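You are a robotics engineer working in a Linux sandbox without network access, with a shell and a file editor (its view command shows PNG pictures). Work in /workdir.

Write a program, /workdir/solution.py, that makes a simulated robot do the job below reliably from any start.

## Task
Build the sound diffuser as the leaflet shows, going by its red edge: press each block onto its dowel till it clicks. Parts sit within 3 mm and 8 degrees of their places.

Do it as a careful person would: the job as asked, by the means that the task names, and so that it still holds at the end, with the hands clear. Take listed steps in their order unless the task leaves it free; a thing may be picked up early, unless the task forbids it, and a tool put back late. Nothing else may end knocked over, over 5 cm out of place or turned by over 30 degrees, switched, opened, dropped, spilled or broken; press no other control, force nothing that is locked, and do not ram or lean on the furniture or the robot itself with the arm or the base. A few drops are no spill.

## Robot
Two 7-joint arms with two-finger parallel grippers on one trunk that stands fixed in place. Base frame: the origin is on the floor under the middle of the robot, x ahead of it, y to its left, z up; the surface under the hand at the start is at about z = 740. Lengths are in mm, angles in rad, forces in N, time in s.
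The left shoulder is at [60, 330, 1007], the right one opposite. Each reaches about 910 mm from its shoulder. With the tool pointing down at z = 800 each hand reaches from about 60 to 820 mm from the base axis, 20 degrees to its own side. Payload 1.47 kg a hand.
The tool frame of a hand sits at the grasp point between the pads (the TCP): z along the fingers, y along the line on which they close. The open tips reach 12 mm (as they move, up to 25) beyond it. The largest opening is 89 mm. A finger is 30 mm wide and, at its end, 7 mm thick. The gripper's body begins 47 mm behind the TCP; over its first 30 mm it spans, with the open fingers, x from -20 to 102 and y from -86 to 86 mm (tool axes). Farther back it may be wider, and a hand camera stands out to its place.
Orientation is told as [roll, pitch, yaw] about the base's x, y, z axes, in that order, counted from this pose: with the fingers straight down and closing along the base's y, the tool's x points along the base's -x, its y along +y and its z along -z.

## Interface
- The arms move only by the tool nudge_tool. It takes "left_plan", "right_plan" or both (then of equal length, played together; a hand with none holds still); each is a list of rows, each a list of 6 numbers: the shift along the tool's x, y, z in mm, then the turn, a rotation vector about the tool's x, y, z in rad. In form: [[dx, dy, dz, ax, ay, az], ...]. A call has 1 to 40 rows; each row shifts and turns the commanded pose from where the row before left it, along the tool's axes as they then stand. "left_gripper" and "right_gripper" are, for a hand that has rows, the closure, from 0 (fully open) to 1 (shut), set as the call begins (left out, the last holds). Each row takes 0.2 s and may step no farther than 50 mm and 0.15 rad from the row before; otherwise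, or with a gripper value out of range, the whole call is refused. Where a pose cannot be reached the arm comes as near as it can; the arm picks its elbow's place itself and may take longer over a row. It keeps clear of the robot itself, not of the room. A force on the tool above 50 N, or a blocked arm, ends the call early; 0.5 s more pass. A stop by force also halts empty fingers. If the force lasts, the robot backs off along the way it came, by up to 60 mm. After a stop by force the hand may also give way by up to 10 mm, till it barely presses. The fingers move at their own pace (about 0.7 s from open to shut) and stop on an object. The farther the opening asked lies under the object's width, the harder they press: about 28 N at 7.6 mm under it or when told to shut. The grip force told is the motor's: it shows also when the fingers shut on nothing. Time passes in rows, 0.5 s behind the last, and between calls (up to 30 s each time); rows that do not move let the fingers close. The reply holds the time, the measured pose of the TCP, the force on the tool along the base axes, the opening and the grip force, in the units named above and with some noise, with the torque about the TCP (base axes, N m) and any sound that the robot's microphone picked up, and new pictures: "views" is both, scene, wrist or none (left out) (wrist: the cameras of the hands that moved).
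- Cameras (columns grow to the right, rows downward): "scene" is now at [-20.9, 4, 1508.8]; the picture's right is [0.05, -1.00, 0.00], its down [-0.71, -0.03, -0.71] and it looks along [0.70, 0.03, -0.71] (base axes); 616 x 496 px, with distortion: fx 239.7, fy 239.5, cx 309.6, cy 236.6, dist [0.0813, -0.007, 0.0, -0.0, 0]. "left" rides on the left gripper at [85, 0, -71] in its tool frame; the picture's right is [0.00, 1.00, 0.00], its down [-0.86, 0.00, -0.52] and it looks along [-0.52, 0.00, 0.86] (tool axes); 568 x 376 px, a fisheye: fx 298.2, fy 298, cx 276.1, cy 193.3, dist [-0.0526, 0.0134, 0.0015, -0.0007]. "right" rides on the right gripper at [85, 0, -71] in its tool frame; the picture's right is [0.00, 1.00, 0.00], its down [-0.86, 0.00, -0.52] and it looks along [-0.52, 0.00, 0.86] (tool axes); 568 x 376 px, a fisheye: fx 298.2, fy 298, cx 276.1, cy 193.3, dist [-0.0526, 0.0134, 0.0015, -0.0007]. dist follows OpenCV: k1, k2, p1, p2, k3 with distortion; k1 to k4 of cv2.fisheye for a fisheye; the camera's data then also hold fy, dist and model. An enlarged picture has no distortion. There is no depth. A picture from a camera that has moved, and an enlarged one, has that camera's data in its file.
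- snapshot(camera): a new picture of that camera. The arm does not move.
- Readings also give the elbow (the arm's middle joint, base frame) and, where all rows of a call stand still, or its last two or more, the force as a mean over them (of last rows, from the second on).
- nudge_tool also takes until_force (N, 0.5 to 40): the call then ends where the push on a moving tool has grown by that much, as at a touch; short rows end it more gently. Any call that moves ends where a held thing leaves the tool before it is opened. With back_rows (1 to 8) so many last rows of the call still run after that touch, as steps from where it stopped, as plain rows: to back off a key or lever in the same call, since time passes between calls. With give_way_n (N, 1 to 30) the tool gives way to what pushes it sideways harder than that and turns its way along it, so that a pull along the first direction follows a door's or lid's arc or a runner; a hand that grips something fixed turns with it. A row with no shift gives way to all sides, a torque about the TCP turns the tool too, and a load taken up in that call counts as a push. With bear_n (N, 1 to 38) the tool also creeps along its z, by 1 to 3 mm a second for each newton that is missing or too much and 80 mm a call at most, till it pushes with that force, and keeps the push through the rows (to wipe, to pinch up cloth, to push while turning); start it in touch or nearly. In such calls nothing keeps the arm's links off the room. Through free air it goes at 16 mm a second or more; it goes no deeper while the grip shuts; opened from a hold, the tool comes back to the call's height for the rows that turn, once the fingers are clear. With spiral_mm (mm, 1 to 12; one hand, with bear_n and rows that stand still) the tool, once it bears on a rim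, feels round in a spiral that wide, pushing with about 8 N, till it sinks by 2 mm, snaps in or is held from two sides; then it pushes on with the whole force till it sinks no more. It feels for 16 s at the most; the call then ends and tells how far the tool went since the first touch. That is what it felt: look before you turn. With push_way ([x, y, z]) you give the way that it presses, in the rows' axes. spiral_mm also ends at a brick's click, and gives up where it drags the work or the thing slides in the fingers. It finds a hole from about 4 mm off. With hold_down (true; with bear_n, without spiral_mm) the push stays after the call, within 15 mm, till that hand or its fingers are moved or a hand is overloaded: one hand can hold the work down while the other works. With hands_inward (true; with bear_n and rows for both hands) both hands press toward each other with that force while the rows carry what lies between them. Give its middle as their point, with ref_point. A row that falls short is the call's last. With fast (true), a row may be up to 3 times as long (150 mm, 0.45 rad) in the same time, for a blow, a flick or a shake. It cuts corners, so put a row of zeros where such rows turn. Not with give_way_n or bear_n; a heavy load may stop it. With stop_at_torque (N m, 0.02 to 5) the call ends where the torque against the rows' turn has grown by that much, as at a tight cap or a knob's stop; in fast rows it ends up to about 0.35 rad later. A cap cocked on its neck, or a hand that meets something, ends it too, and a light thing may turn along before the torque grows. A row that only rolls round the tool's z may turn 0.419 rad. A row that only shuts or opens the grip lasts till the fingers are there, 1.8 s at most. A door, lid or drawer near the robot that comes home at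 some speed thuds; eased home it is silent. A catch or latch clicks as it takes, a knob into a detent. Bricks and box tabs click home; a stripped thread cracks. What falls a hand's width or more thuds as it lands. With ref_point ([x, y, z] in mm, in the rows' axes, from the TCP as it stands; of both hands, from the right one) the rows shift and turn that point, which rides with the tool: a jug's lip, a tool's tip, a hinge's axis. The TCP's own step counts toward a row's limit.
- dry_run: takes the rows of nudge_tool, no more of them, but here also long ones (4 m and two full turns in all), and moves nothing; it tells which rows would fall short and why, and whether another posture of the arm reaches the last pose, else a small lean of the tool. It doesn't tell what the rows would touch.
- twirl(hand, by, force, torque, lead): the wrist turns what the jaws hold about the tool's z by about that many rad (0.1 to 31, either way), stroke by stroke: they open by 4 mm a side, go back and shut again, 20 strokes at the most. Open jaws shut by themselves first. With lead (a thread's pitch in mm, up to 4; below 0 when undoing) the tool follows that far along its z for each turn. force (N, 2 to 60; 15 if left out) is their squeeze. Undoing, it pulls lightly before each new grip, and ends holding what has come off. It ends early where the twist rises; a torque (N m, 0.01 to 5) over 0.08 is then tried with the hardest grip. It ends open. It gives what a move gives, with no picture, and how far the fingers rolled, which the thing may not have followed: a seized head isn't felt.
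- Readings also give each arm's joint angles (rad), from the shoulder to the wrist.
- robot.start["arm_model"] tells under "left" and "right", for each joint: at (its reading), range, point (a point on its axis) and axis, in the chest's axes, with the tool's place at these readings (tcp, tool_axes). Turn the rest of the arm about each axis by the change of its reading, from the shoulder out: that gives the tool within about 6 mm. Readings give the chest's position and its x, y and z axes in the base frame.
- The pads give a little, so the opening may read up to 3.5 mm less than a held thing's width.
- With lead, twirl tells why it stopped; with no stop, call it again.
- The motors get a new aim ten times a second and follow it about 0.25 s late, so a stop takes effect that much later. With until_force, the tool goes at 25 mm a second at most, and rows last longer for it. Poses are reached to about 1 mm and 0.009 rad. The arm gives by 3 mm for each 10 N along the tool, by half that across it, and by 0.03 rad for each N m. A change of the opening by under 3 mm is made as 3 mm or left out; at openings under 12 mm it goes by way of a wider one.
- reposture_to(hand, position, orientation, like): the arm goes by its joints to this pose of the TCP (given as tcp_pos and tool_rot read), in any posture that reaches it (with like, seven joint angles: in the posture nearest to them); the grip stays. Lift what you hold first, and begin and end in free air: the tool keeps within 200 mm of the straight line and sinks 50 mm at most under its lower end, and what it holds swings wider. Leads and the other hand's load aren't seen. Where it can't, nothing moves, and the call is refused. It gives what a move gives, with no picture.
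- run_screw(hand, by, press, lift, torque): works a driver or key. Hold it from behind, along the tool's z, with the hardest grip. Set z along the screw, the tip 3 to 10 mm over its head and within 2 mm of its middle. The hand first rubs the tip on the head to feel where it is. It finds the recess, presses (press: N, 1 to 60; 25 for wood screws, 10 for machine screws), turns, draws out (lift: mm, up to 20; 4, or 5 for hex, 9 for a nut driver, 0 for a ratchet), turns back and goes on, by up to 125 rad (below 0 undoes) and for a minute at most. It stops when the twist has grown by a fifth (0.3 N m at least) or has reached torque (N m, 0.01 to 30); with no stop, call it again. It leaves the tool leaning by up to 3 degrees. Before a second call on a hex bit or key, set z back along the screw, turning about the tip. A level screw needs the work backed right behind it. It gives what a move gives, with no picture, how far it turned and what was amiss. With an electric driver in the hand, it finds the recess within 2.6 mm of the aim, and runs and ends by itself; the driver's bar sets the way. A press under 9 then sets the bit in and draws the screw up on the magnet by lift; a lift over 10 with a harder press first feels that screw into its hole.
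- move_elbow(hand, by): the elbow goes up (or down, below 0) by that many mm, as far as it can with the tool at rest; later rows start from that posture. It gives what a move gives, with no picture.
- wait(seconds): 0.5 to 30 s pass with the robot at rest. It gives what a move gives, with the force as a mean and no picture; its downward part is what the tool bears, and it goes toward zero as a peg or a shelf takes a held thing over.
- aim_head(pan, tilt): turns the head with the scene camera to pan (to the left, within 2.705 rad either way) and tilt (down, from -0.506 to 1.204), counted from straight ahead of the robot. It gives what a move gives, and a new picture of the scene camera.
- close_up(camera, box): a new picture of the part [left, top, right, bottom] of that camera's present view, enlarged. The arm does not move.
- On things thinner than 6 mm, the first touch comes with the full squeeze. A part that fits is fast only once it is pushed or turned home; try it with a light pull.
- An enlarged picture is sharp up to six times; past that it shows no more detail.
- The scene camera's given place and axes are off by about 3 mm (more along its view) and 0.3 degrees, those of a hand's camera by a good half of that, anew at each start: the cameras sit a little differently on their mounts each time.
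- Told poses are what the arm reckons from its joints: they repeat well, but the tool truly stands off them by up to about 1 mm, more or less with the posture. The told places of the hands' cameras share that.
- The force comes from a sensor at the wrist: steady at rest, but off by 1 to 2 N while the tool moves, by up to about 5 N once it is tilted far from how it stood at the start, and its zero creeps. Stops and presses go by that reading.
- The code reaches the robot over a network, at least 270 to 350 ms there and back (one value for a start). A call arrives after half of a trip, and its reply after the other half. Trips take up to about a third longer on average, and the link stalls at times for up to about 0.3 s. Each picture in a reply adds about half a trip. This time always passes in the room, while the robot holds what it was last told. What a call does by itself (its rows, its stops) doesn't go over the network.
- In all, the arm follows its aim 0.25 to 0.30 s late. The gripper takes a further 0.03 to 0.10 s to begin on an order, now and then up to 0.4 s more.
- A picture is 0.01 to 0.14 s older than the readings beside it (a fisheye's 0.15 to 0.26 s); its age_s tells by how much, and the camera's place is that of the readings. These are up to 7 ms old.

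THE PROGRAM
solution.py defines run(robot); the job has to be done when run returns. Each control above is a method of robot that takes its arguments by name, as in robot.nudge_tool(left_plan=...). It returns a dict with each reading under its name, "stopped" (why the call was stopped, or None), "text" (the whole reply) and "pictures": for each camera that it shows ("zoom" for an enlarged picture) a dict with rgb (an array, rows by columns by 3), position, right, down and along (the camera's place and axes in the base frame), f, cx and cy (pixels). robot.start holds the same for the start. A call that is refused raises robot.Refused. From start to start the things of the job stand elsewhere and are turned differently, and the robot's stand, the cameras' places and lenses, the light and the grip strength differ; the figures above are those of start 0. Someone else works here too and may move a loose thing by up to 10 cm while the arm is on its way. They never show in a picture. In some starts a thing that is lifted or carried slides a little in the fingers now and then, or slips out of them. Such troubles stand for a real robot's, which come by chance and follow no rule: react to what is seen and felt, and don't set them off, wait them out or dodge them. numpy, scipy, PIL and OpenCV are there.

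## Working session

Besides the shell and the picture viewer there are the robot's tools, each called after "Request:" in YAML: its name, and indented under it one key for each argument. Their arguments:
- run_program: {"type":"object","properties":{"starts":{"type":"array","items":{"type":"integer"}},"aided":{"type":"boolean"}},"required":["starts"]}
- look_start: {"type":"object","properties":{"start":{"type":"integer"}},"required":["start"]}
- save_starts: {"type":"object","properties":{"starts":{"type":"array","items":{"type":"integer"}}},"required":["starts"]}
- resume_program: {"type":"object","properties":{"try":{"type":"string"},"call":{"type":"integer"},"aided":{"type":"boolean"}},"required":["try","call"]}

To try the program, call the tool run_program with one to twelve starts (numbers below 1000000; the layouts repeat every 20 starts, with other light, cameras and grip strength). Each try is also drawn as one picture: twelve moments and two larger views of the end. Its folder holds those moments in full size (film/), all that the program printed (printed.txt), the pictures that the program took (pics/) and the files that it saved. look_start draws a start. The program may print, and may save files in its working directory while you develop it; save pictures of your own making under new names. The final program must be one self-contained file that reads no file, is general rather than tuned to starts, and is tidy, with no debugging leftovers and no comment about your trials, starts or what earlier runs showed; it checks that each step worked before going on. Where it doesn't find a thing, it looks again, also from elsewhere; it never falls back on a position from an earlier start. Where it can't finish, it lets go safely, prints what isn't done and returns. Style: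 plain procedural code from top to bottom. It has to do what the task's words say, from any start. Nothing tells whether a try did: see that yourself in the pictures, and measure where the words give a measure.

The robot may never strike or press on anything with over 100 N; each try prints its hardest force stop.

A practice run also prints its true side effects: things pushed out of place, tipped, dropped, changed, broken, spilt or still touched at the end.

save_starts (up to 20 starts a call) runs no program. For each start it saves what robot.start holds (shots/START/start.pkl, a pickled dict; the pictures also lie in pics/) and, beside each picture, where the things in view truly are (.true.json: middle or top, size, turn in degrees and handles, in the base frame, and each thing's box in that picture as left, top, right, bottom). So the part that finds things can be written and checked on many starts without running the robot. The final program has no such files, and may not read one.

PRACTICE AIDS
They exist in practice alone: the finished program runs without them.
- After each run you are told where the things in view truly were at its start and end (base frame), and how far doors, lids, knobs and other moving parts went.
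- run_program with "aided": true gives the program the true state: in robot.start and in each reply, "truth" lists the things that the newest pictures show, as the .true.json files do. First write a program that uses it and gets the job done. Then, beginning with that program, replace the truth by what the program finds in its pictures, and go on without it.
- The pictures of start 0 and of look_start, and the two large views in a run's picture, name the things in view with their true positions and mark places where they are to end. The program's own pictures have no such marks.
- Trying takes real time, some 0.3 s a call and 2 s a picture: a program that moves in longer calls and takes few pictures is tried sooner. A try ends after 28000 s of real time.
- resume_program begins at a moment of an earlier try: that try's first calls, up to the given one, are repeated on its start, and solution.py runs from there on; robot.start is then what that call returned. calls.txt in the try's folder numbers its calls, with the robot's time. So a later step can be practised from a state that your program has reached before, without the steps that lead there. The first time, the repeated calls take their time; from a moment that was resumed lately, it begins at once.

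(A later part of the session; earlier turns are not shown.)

Request:
run_program:
  starts: [140,141,142,143,144,145,146,147,148,149]

```text
start 140: the program ran to its end; ended at 1453 s after 806 calls; force stops 0; side effects: none; picture: runs/041_start140/film.png
truly, at the start (base frame, mm): diffuser backing panel middle [616.0, -50.0, 765.0], turned -90.0 degrees; tall diffuser block middle [815.0, 156.0, 771.0], turned -71.0 degrees; tall diffuser block middle [796.0, -227.0, 771.0], turned 73.0 degrees; tall diffuser block middle [759.0, 182.0, 804.0], turned -90.0 degrees; tall diffuser block middle [790.0, -301.0, 771.0], turned -81.0 degrees; high diffuser block middle [705.0, 111.0, 771.0], turned 31.0 degrees; high diffuser block middle [729.0, -214.0, 771.0], turned -94.0 degrees; high diffuser block middle [731.0, 241.0, 771.0], turned -70.0 degrees; high diffuser block middle [674.0, -308.0, 771.0], turned 109.0 degrees; low diffuser block middle [651.0, -379.0, 771.0], turned 176.0 degrees; low diffuser block middle [739.0, 319.0, 771.0], turned 70.0 degrees; low diffuser block middle [575.0, 117.0, 771.0], turned 36.0 degrees; low diffuser block middle [610.0, -224.0, 771.0], turned -148.0 degrees; short diffuser block middle [592.0, 224.0, 767.0], turned 80.0 degrees; short diffuser block middle [575.0, -285.0, 767.0], turned 170.0 degrees; short diffuser block middle [626.0, 286.0, 767.0], turned -178.0 degrees
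truly, at the end (base frame, mm): diffuser backing panel middle [620.0, -49.0, 765.0], turned -90.0 degrees; tall diffuser block middle [590.0, -88.0, 823.0], turned 90.0 degrees; tall diffuser block middle [668.0, -127.0, 823.0], turned -90.0 degrees; tall diffuser block middle [667.0, -10.0, 823.0], turned -90.0 degrees; tall diffuser block middle [628.0, -49.0, 823.0], turned -90.0 degrees; high diffuser block middle [589.0, 29.0, 810.0], turned 90.0 degrees; high diffuser block middle [629.0, -127.0, 810.0], turned -90.0 degrees; high diffuser block middle [667.0, 29.0, 810.0], turned 90.0 degrees; high diffuser block middle [668.0, -88.0, 810.0], turned 90.0 degrees; low diffuser block middle [589.0, -10.0, 798.0], turned 0.0 degrees; low diffuser block middle [590.0, -127.0, 798.0], turned 90.0 degrees; low diffuser block middle [667.0, -49.0, 798.0], turned -180.0 degrees; low diffuser block middle [628.0, 29.0, 798.0], turned 0.0 degrees; short diffuser block middle [589.0, -49.0, 785.0], turned 90.0 degrees; short diffuser block middle [628.0, -10.0, 785.0], turned 90.0 degrees; short diffuser block middle [629.0, -88.0, 785.0], turned -90.0 degrees
Looking again: a block slipped out of the fingers
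All 15 blocks have clicked onto their dowels.

start 141: the program ran to its end; ended at 1273 s after 727 calls; force stops 0; side effects: none; picture: runs/041_start141/film.png
truly, at the start (base frame, mm): diffuser backing panel middle [617.0, -94.0, 765.0], turned -91.0 degrees; tall diffuser block middle [816.0, 76.0, 771.0], turned -1.0 degrees; tall diffuser block middle [738.0, -178.0, 771.0], turned -94.0 degrees; tall diffuser block middle [813.0, 162.0, 771.0], turned -6.0 degrees; tall diffuser block middle [756.0, -328.0, 804.0], turned -91.0 degrees; high diffuser block middle [686.0, 65.0, 792.0], turned -91.0 degrees; high diffuser block middle [687.0, -239.0, 771.0], turned 155.0 degrees; high diffuser block middle [687.0, 137.0, 792.0], turned -91.0 degrees; high diffuser block middle [693.0, -329.0, 771.0], turned -15.0 degrees; low diffuser block middle [636.0, -398.0, 771.0], turned -1.0 degrees; low diffuser block middle [673.0, 241.0, 771.0], turned 26.0 degrees; low diffuser block middle [611.0, 66.0, 779.0], turned -91.0 degrees; low diffuser block middle [607.0, -254.0, 779.0], turned -91.0 degrees; short diffuser block middle [573.0, 159.0, 767.0], turned 127.0 degrees; short diffuser block middle [600.0, -339.0, 767.0], turned -124.0 degrees; short diffuser block middle [570.0, 252.0, 767.0], turned 43.0 degrees
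truly, at the end (base frame, mm): diffuser backing panel middle [619.0, -94.0, 765.0], turned -91.0 degrees; tall diffuser block middle [628.0, -94.0, 823.0], turned 89.0 degrees; tall diffuser block middle [666.0, -172.0, 823.0], turned -91.0 degrees; tall diffuser block middle [588.0, -133.0, 823.0], turned 89.0 degrees; tall diffuser block middle [667.0, -55.0, 823.0], turned -90.0 degrees; high diffuser block middle [589.0, -16.0, 810.0], turned -91.0 degrees; high diffuser block middle [627.0, -172.0, 810.0], turned -91.0 degrees; high diffuser block middle [667.0, -16.0, 810.0], turned -91.0 degrees; high diffuser block middle [666.0, -133.0, 810.0], turned 90.0 degrees; low diffuser block middle [589.0, -55.0, 798.0], turned -90.0 degrees; low diffuser block middle [588.0, -172.0, 798.0], turned 180.0 degrees; low diffuser block middle [628.0, -16.0, 798.0], turned -90.0 degrees; low diffuser block middle [667.0, -94.0, 798.0], turned -91.0 degrees; short diffuser block middle [628.0, -55.0, 785.0], turned 180.0 degrees; short diffuser block middle [589.0, -94.0, 785.0], turned -91.0 degrees; short diffuser block middle [627.0, -133.0, 785.0], turned -1.0 degrees
Looking again: a block slipped out of the fingers
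Looking again: a block slipped out of the fingers
All 15 blocks have clicked onto their dowels.

start 142: the program ran to its end; ended at 1158 s after 655 calls; force stops 0; side effects: none; picture: runs/041_start142/film.png
truly, at the start (base frame, mm): diffuser backing panel middle [616.0, -100.0, 765.0], turned -90.0 degrees; tall diffuser block middle [820.0, 18.0, 771.0], turned 11.0 degrees; tall diffuser block middle [790.0, -265.0, 771.0], turned 81.0 degrees; tall diffuser block middle [782.0, 112.0, 771.0], turned -92.0 degrees; tall diffuser block middle [779.0, -351.0, 771.0], turned -73.0 degrees; high diffuser block middle [703.0, 68.0, 771.0], turned -69.0 degrees; high diffuser block middle [703.0, -271.0, 771.0], turned -90.0 degrees; high diffuser block middle [684.0, 132.0, 792.0], turned -90.0 degrees; high diffuser block middle [684.0, -332.0, 792.0], turned -90.0 degrees; low diffuser block middle [678.0, -449.0, 771.0], turned 156.0 degrees; low diffuser block middle [684.0, 204.0, 779.0], turned -90.0 degrees; low diffuser block middle [609.0, 60.0, 779.0], turned -90.0 degrees; low diffuser block middle [609.0, -260.0, 779.0], turned -90.0 degrees; short diffuser block middle [589.0, 123.0, 767.0], turned 81.0 degrees; short diffuser block middle [597.0, -384.0, 767.0], turned -99.0 degrees; short diffuser block middle [631.0, 264.0, 767.0], turned -131.0 degrees
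truly, at the end (base frame, mm): diffuser backing panel middle [618.0, -98.0, 765.0], turned -90.0 degrees; tall diffuser block middle [588.0, -137.0, 823.0], turned -90.0 degrees; tall diffuser block middle [666.0, -59.0, 823.0], turned -90.0 degrees; tall diffuser block middle [627.0, -98.0, 823.0], turned 90.0 degrees; tall diffuser block middle [665.0, -176.0, 823.0], turned -90.0 degrees; high diffuser block middle [626.0, -176.0, 810.0], turned 0.0 degrees; high diffuser block middle [666.0, -137.0, 810.0], turned 90.0 degrees; high diffuser block middle [588.0, -20.0, 810.0], turned -90.0 degrees; high diffuser block middle [666.0, -20.0, 810.0], turned -90.0 degrees; low diffuser block middle [587.0, -176.0, 798.0], turned -90.0 degrees; low diffuser block middle [588.0, -59.0, 798.0], turned -1.0 degrees; low diffuser block middle [627.0, -20.0, 798.0], turned -91.0 degrees; low diffuser block middle [666.0, -98.0, 798.0], turned -89.0 degrees; short diffuser block middle [588.0, -98.0, 785.0], turned -180.0 degrees; short diffuser block middle [627.0, -59.0, 785.0], turned -90.0 degrees
Looking again: a short block is not where it was
All 15 blocks have clicked onto their dowels.

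start 143: the program ran to its end; ended at 1824 s after 1014 calls; force stops 0; side effects: none; picture: runs/041_start143/film.png
truly, at the start (base frame, mm): diffuser backing panel middle [616.0, -50.0, 765.0], turned -90.0 degrees; tall diffuser block middle [743.0, 128.0, 771.0], turned -143.0 degrees; tall diffuser block middle [785.0, -162.0, 771.0], turned 94.0 degrees; tall diffuser block middle [803.0, 200.0, 771.0], turned -14.0 degrees; tall diffuser block middle [784.0, -310.0, 771.0], turned 74.0 degrees; high diffuser block middle [674.0, 124.0, 771.0], turned 46.0 degrees; high diffuser block middle [684.0, -210.0, 792.0], turned -90.0 degrees; high diffuser block middle [683.0, 234.0, 771.0], turned -1.0 degrees; high diffuser block middle [684.0, -282.0, 792.0], turned -90.0 degrees; low diffuser block middle [697.0, -417.0, 771.0], turned -80.0 degrees; low diffuser block middle [634.0, 308.0, 771.0], turned 133.0 degrees; low diffuser block middle [595.0, 120.0, 771.0], turned 120.0 degrees; low diffuser block middle [590.0, -224.0, 771.0], turned 92.0 degrees; short diffuser block middle [609.0, 182.0, 767.0], turned -90.0 degrees; short diffuser block middle [566.0, -297.0, 767.0], turned 49.0 degrees; short diffuser block middle [551.0, 297.0, 767.0], turned 175.0 degrees
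truly, at the end (base frame, mm): diffuser backing panel middle [619.0, -50.0, 765.0], turned -90.0 degrees; tall diffuser block middle [628.0, -50.0, 823.0], turned 90.0 degrees; tall diffuser block middle [667.0, -11.0, 823.0], turned -90.0 degrees; tall diffuser block middle [667.0, -128.0, 823.0], turned 0.0 degrees; tall diffuser block middle [589.0, -89.0, 823.0], turned -90.0 degrees; high diffuser block middle [628.0, -128.0, 810.0], turned 90.0 degrees; high diffuser block middle [667.0, -89.0, 810.0], turned -91.0 degrees; high diffuser block middle [589.0, 28.0, 810.0], turned 90.0 degrees; high diffuser block middle [667.0, 28.0, 810.0], turned -91.0 degrees; low diffuser block middle [589.0, -128.0, 798.0], turned -90.0 degrees; low diffuser block middle [628.0, 28.0, 798.0], turned 90.0 degrees; low diffuser block middle [589.0, -11.0, 798.0], turned 0.0 degrees; short diffuser block middle [589.0, -50.0, 785.0], turned 90.0 degrees; short diffuser block middle [628.0, -11.0, 785.0], turned -180.0 degrees
Looking again: a low block is not where it was
Looking again: the block is not seen in the fingers
Looking again: a block slipped out of the fingers
All 15 blocks have clicked onto their dowels.

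start 144: the program ran to its end; ended at 1213 s after 692 calls; force stops 0; side effects: none; picture: runs/041_start144/film.png
truly, at the start (base frame, mm): diffuser backing panel middle [616.0, -50.0, 765.0], turned -90.0 degrees; tall diffuser block middle [759.0, 110.0, 804.0], turned -90.0 degrees; tall diffuser block middle [759.0, -210.0, 804.0], turned -90.0 degrees; tall diffuser block middle [772.0, 197.0, 771.0], turned -72.0 degrees; tall diffuser block middle [791.0, -275.0, 771.0], turned -98.0 degrees; high diffuser block middle [682.0, 127.0, 771.0], turned -171.0 degrees; high diffuser block middle [734.0, -132.0, 771.0], turned -91.0 degrees; high diffuser block middle [684.0, 182.0, 792.0], turned -90.0 degrees; high diffuser block middle [684.0, -227.0, 771.0], turned -159.0 degrees; low diffuser block middle [742.0, -379.0, 771.0], turned 160.0 degrees; low diffuser block middle [677.0, 304.0, 771.0], turned 160.0 degrees; low diffuser block middle [572.0, 120.0, 771.0], turned 88.0 degrees; low diffuser block middle [609.0, -210.0, 779.0], turned -90.0 degrees; short diffuser block middle [563.0, 185.0, 767.0], turned 162.0 degrees; short diffuser block middle [603.0, -268.0, 767.0], turned 112.0 degrees; short diffuser block middle [533.0, 283.0, 767.0], turned -154.0 degrees
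truly, at the end (base frame, mm): diffuser backing panel middle [621.0, -51.0, 765.0], turned -90.0 degrees; tall diffuser block middle [629.0, -51.0, 823.0], turned -90.0 degrees; tall diffuser block middle [669.0, -12.0, 823.0], turned -90.0 degrees; tall diffuser block middle [668.0, -129.0, 823.0], turned -1.0 degrees; tall diffuser block middle [590.0, -90.0, 823.0], turned -91.0 degrees; high diffuser block middle [591.0, 27.0, 810.0], turned 89.0 degrees; high diffuser block middle [629.0, -129.0, 810.0], turned -91.0 degrees; high diffuser block middle [669.0, 27.0, 810.0], turned -91.0 degrees; high diffuser block middle [668.0, -90.0, 810.0], turned -2.0 degrees; low diffuser block middle [630.0, 27.0, 798.0], turned -1.0 degrees; low diffuser block middle [590.0, -129.0, 798.0], turned 89.0 degrees; low diffuser block middle [591.0, -12.0, 798.0], turned 89.0 degrees; low diffuser block middle [668.0, -51.0, 798.0], turned -90.0 degrees; short diffuser block middle [629.0, -90.0, 785.0], turned -2.0 degrees; short diffuser block middle [590.0, -51.0, 785.0], turned -180.0 degrees; short diffuser block middle [630.0, -12.0, 785.0], turned 180.0 degrees
All 15 blocks have clicked onto their dowels.

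start 145: the program ran to its end; ended at 1467 s after 840 calls; force stops 0; side effects: none; picture: runs/041_start145/film.png
truly, at the start (base frame, mm): diffuser backing panel middle [618.0, 61.0, 765.0], turned -91.0 degrees; tall diffuser block middle [763.0, 219.0, 804.0], turned -91.0 degrees; tall diffuser block middle [738.0, -112.0, 771.0], turned -98.0 degrees; tall diffuser block middle [792.0, 318.0, 771.0], turned 76.0 degrees; tall diffuser block middle [777.0, -173.0, 771.0], turned -144.0 degrees; high diffuser block middle [688.0, 220.0, 792.0], turned -91.0 degrees; high diffuser block middle [683.0, -100.0, 792.0], turned -91.0 degrees; high diffuser block middle [680.0, 319.0, 771.0], turned 45.0 degrees; high diffuser block middle [682.0, -172.0, 792.0], turned -91.0 degrees; low diffuser block middle [630.0, -257.0, 771.0], turned -69.0 degrees; low diffuser block middle [699.0, 404.0, 771.0], turned 125.0 degrees; low diffuser block middle [613.0, 221.0, 779.0], turned -91.0 degrees; low diffuser block middle [608.0, -99.0, 779.0], turned -91.0 degrees; short diffuser block middle [565.0, 287.0, 767.0], turned 167.0 degrees; short diffuser block middle [585.0, -190.0, 767.0], turned -39.0 degrees; short diffuser block middle [589.0, 366.0, 767.0], turned -25.0 degrees
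truly, at the end (base frame, mm): diffuser backing panel middle [620.0, 61.0, 765.0], turned -91.0 degrees; tall diffuser block middle [665.0, -18.0, 823.0], turned -91.0 degrees; tall diffuser block middle [668.0, 99.0, 823.0], turned -1.0 degrees; tall diffuser block middle [588.0, 23.0, 823.0], turned 89.0 degrees; tall diffuser block middle [628.0, 61.0, 823.0], turned -91.0 degrees; high diffuser block middle [669.0, 138.0, 810.0], turned -90.0 degrees; high diffuser block middle [626.0, -17.0, 810.0], turned -91.0 degrees; high diffuser block middle [591.0, 140.0, 810.0], turned 89.0 degrees; high diffuser block middle [666.0, 21.0, 810.0], turned 88.0 degrees; low diffuser block middle [590.0, 101.0, 798.0], turned -91.0 degrees; low diffuser block middle [630.0, 139.0, 798.0], turned 89.0 degrees; low diffuser block middle [587.0, -16.0, 798.0], turned -91.0 degrees; low diffuser block middle [667.0, 60.0, 798.0], turned -91.0 degrees; short diffuser block middle [627.0, 22.0, 785.0], turned 179.0 degrees; short diffuser block middle [589.0, 62.0, 785.0], turned 89.0 degrees; short diffuser block middle [629.0, 100.0, 785.0], turned -1.0 degrees
Looking again: a block slipped out of the fingers
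Looking again: the right hand fell short: stopped in row 3 (right hand): the held thing left the tool; the commanded pose is now the measured one
Looking again: a block slipped out of the fingers
All 15 blocks have clicked onto their dowels.

start 146: the program ran to its end; ended at 1080 s after 618 calls; force stops 0; side effects: none; picture: runs/041_start146/film.png
truly, at the start (base frame, mm): diffuser backing panel middle [596.0, 2.0, 765.0], turned -25.0 degrees; tall diffuser block middle [762.0, 167.0, 804.0], turned -90.0 degrees; tall diffuser block middle [792.0, -152.0, 771.0], turned -94.0 degrees; tall diffuser block middle [789.0, 275.0, 771.0], turned -92.0 degrees; tall diffuser block middle [759.0, -225.0, 804.0], turned -90.0 degrees; high diffuser block middle [655.0, 173.0, 771.0], turned 178.0 degrees; high diffuser block middle [674.0, -171.0, 771.0], turned -6.0 degrees; high diffuser block middle [688.0, 239.0, 792.0], turned -90.0 degrees; high diffuser block middle [684.0, -225.0, 792.0], turned -90.0 degrees; low diffuser block middle [624.0, -314.0, 771.0], turned 83.0 degrees; low diffuser block middle [718.0, 326.0, 771.0], turned -176.0 degrees; low diffuser block middle [566.0, 175.0, 771.0], turned -158.0 degrees; low diffuser block middle [609.0, -152.0, 779.0], turned -90.0 degrees; short diffuser block middle [577.0, 294.0, 767.0], turned 70.0 degrees; short diffuser block middle [581.0, -244.0, 767.0], turned 16.0 degrees; short diffuser block middle [592.0, 368.0, 767.0], turned -78.0 degrees
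truly, at the end (base frame, mm): diffuser backing panel middle [599.0, -1.0, 765.0], turned -25.0 degrees; tall diffuser block middle [621.0, -45.0, 823.0], turned -116.0 degrees; tall diffuser block middle [584.0, 59.0, 823.0], turned 65.0 degrees; tall diffuser block middle [603.0, 7.0, 823.0], turned 64.0 degrees; tall diffuser block middle [690.0, 8.0, 823.0], turned -26.0 degrees; high diffuser block middle [516.0, 5.0, 810.0], turned -25.0 degrees; high diffuser block middle [549.0, 75.0, 810.0], turned -22.0 degrees; high diffuser block middle [655.0, 25.0, 810.0], turned -115.0 degrees; high diffuser block middle [673.0, -27.0, 810.0], turned -26.0 degrees; low diffuser block middle [551.0, -12.0, 798.0], turned -25.0 degrees; low diffuser block middle [532.0, 40.0, 798.0], turned 65.0 degrees; low diffuser block middle [620.0, 42.0, 798.0], turned -26.0 degrees; low diffuser block middle [657.0, -62.0, 798.0], turned -25.0 degrees; short diffuser block middle [586.0, -29.0, 785.0], turned 65.0 degrees; short diffuser block middle [568.0, 23.0, 785.0], turned 65.0 degrees; short diffuser block middle [638.0, -10.0, 785.0], turned -116.0 degrees
All 15 blocks have clicked onto their dowels.

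start 147: the program ran to its end; ended at 1450 s after 819 calls; force stops 0; side effects: none; picture: runs/041_start147/film.png
truly, at the start (base frame, mm): diffuser backing panel middle [618.0, 8.0, 765.0], turned -90.0 degrees; tall diffuser block middle [803.0, 162.0, 771.0], turned -19.0 degrees; tall diffuser block middle [786.0, -124.0, 771.0], turned -96.0 degrees; tall diffuser block middle [793.0, 252.0, 771.0], turned -74.0 degrees; tall diffuser block middle [761.0, -224.0, 804.0], turned -90.0 degrees; high diffuser block middle [685.0, 168.0, 792.0], turned -90.0 degrees; high diffuser block middle [685.0, -152.0, 792.0], turned -90.0 degrees; high diffuser block middle [687.0, 220.0, 771.0], turned 172.0 degrees; high diffuser block middle [674.0, -236.0, 771.0], turned 11.0 degrees; low diffuser block middle [667.0, -361.0, 771.0], turned -68.0 degrees; low diffuser block middle [638.0, 367.0, 771.0], turned 42.0 degrees; low diffuser block middle [583.0, 158.0, 771.0], turned -150.0 degrees; low diffuser block middle [614.0, -202.0, 771.0], turned 134.0 degrees; short diffuser block middle [606.0, 223.0, 767.0], turned -9.0 degrees; short diffuser block middle [603.0, -274.0, 767.0], turned -138.0 degrees; short diffuser block middle [572.0, 301.0, 767.0], turned -18.0 degrees
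truly, at the end (base frame, mm): diffuser backing panel middle [619.0, 8.0, 765.0], turned -90.0 degrees; tall diffuser block middle [588.0, -31.0, 823.0], turned 90.0 degrees; tall diffuser block middle [666.0, -70.0, 823.0], turned -90.0 degrees; tall diffuser block middle [627.0, 8.0, 823.0], turned 90.0 degrees; tall diffuser block middle [666.0, 47.0, 823.0], turned -90.0 degrees; high diffuser block middle [666.0, 86.0, 810.0], turned -90.0 degrees; high diffuser block middle [627.0, -70.0, 810.0], turned -90.0 degrees; high diffuser block middle [666.0, -31.0, 810.0], turned -90.0 degrees; high diffuser block middle [588.0, 86.0, 810.0], turned -91.0 degrees; low diffuser block middle [588.0, 47.0, 798.0], turned -90.0 degrees; low diffuser block middle [666.0, 8.0, 798.0], turned 90.0 degrees; low diffuser block middle [588.0, -70.0, 798.0], turned 90.0 degrees; low diffuser block middle [627.0, 86.0, 798.0], turned -90.0 degrees; short diffuser block middle [588.0, 8.0, 785.0], turned -90.0 degrees; short diffuser block middle [627.0, -31.0, 785.0], turned 180.0 degrees; short diffuser block middle [627.0, 47.0, 785.0], turned -90.0 degrees
Looking again: a short block is not where it was
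Looking again: a low block is not where it was
All 15 blocks have clicked onto their dowels.

start 148: the program ran to its end; ended at 1411 s after 794 calls; force stops 0; side effects: none; picture: runs/041_start148/film.png
truly, at the start (base frame, mm): diffuser backing panel middle [608.0, -141.0, 765.0], turned -89.0 degrees; tall diffuser block middle [800.0, -55.0, 771.0], turned 31.0 degrees; tall diffuser block middle [731.0, -193.0, 771.0], turned -99.0 degrees; tall diffuser block middle [734.0, 52.0, 771.0], turned -117.0 degrees; tall diffuser block middle [756.0, -369.0, 804.0], turned -89.0 degrees; high diffuser block middle [671.0, 21.0, 792.0], turned -89.0 degrees; high diffuser block middle [687.0, -301.0, 771.0], turned 148.0 degrees; high diffuser block middle [651.0, 78.0, 771.0], turned 160.0 degrees; high diffuser block middle [681.0, -371.0, 792.0], turned -89.0 degrees; low diffuser block middle [652.0, -458.0, 771.0], turned 162.0 degrees; low diffuser block middle [681.0, 151.0, 771.0], turned 97.0 degrees; low diffuser block middle [566.0, 5.0, 771.0], turned 76.0 degrees; low diffuser block middle [604.0, -301.0, 779.0], turned -89.0 degrees; short diffuser block middle [581.0, 67.0, 767.0], turned 105.0 degrees; short diffuser block middle [606.0, -373.0, 767.0], turned -89.0 degrees; short diffuser block middle [598.0, 188.0, 767.0], turned 93.0 degrees
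truly, at the end (base frame, mm): diffuser backing panel middle [611.0, -139.0, 765.0], turned -89.0 degrees; tall diffuser block middle [619.0, -139.0, 823.0], turned 1.0 degrees; tall diffuser block middle [657.0, -99.0, 823.0], turned -88.0 degrees; tall diffuser block middle [581.0, -179.0, 823.0], turned -88.0 degrees; tall diffuser block middle [660.0, -216.0, 823.0], turned -89.0 degrees; high diffuser block middle [659.0, -177.0, 810.0], turned -88.0 degrees; high diffuser block middle [621.0, -217.0, 810.0], turned -89.0 degrees; high diffuser block middle [578.0, -62.0, 810.0], turned 1.0 degrees; high diffuser block middle [656.0, -60.0, 810.0], turned -88.0 degrees; low diffuser block middle [582.0, -218.0, 798.0], turned -89.0 degrees; low diffuser block middle [579.0, -101.0, 798.0], turned 2.0 degrees; low diffuser block middle [617.0, -61.0, 798.0], turned 92.0 degrees; short diffuser block middle [580.0, -140.0, 785.0], turned 91.0 degrees; short diffuser block middle [618.0, -100.0, 785.0], turned -89.0 degrees
Looking again: a block slipped out of the fingers
Looking again: the right hand fell short: stopped in row 3 (right hand): the held thing left the tool; the commanded pose is now the measured one
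All 15 blocks have clicked onto their dowels.

start 149: the program ran to its end; ended at 1313 s after 723 calls; force stops 0; side effects: none; picture: runs/041_start149/film.png
truly, at the start (base frame, mm): diffuser backing panel middle [647.0, -88.0, 765.0], turned -91.0 degrees; tall diffuser block middle [824.0, 116.0, 771.0], turned -43.0 degrees; tall diffuser block middle [777.0, -223.0, 771.0], turned 55.0 degrees; tall diffuser block middle [823.0, 184.0, 771.0], turned 82.0 degrees; tall diffuser block middle [786.0, -323.0, 804.0], turned -91.0 degrees; high diffuser block middle [724.0, 85.0, 771.0], turned -18.0 degrees; high diffuser block middle [712.0, -249.0, 792.0], turned -91.0 degrees; high diffuser block middle [718.0, 143.0, 792.0], turned -91.0 degrees; high diffuser block middle [711.0, -321.0, 792.0], turned -91.0 degrees; low diffuser block middle [759.0, -388.0, 771.0], turned -125.0 degrees; low diffuser block middle [732.0, 268.0, 771.0], turned 163.0 degrees; low diffuser block middle [626.0, 83.0, 771.0], turned -6.0 degrees; low diffuser block middle [637.0, -248.0, 779.0], turned -91.0 degrees; short diffuser block middle [650.0, 156.0, 767.0], turned -42.0 degrees; short diffuser block middle [636.0, -320.0, 767.0], turned -91.0 degrees; short diffuser block middle [587.0, 255.0, 767.0], turned -114.0 degrees
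truly, at the end (base frame, mm): diffuser backing panel middle [650.0, -88.0, 765.0], turned -91.0 degrees; tall diffuser block middle [618.0, -126.0, 823.0], turned -2.0 degrees; tall diffuser block middle [658.0, -88.0, 823.0], turned -91.0 degrees; tall diffuser block middle [695.0, -167.0, 823.0], turned -1.0 degrees; tall diffuser block middle [698.0, -50.0, 823.0], turned -91.0 degrees; high diffuser block middle [656.0, -166.0, 810.0], turned -2.0 degrees; high diffuser block middle [699.0, -11.0, 810.0], turned -91.0 degrees; high diffuser block middle [621.0, -9.0, 810.0], turned -92.0 degrees; high diffuser block middle [696.0, -128.0, 810.0], turned -92.0 degrees; low diffuser block middle [620.0, -48.0, 798.0], turned -91.0 degrees; low diffuser block middle [617.0, -165.0, 798.0], turned -92.0 degrees; low diffuser block middle [660.0, -10.0, 798.0], turned -91.0 degrees; short diffuser block middle [659.0, -49.0, 785.0], turned -1.0 degrees; short diffuser block middle [657.0, -127.0, 785.0], turned -92.0 degrees; short diffuser block middle [619.0, -87.0, 785.0], turned -91.0 degrees
Looking again: a low block is not where it was
Looking again: a low block is not where it was
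All 15 blocks have clicked onto their dowels.
```

```bash
cd /workdir
cat > dev/ends.py <<'E'
import glob,sys,cv2,numpy as np
ims=[]
for d in sorted(glob.glob(f"/workdir/runs/{sys.argv[1]}_start*")):
    im=cv2.imread(sorted(glob.glob(d+"/film/*.png"))[-1])[110:290,190:450]
    im=cv2.resize(im,None,fx=1.5,fy=1.5,interpolation=cv2.INTER_CUBIC); cv2.putText(im,d[-3:],(4,262),0,0.6,(255,0,0),2); ims.append(im)
while len(ims)%4: ims.append(ims[0]*0)
cv2.imwrite("/workdir/dev/m.png",np.vstack([np.hstack(ims[i:i+4]) for i in range(0,len(ims),4)]))
E
python dev/ends.py 041
```

```text
(no output)
```

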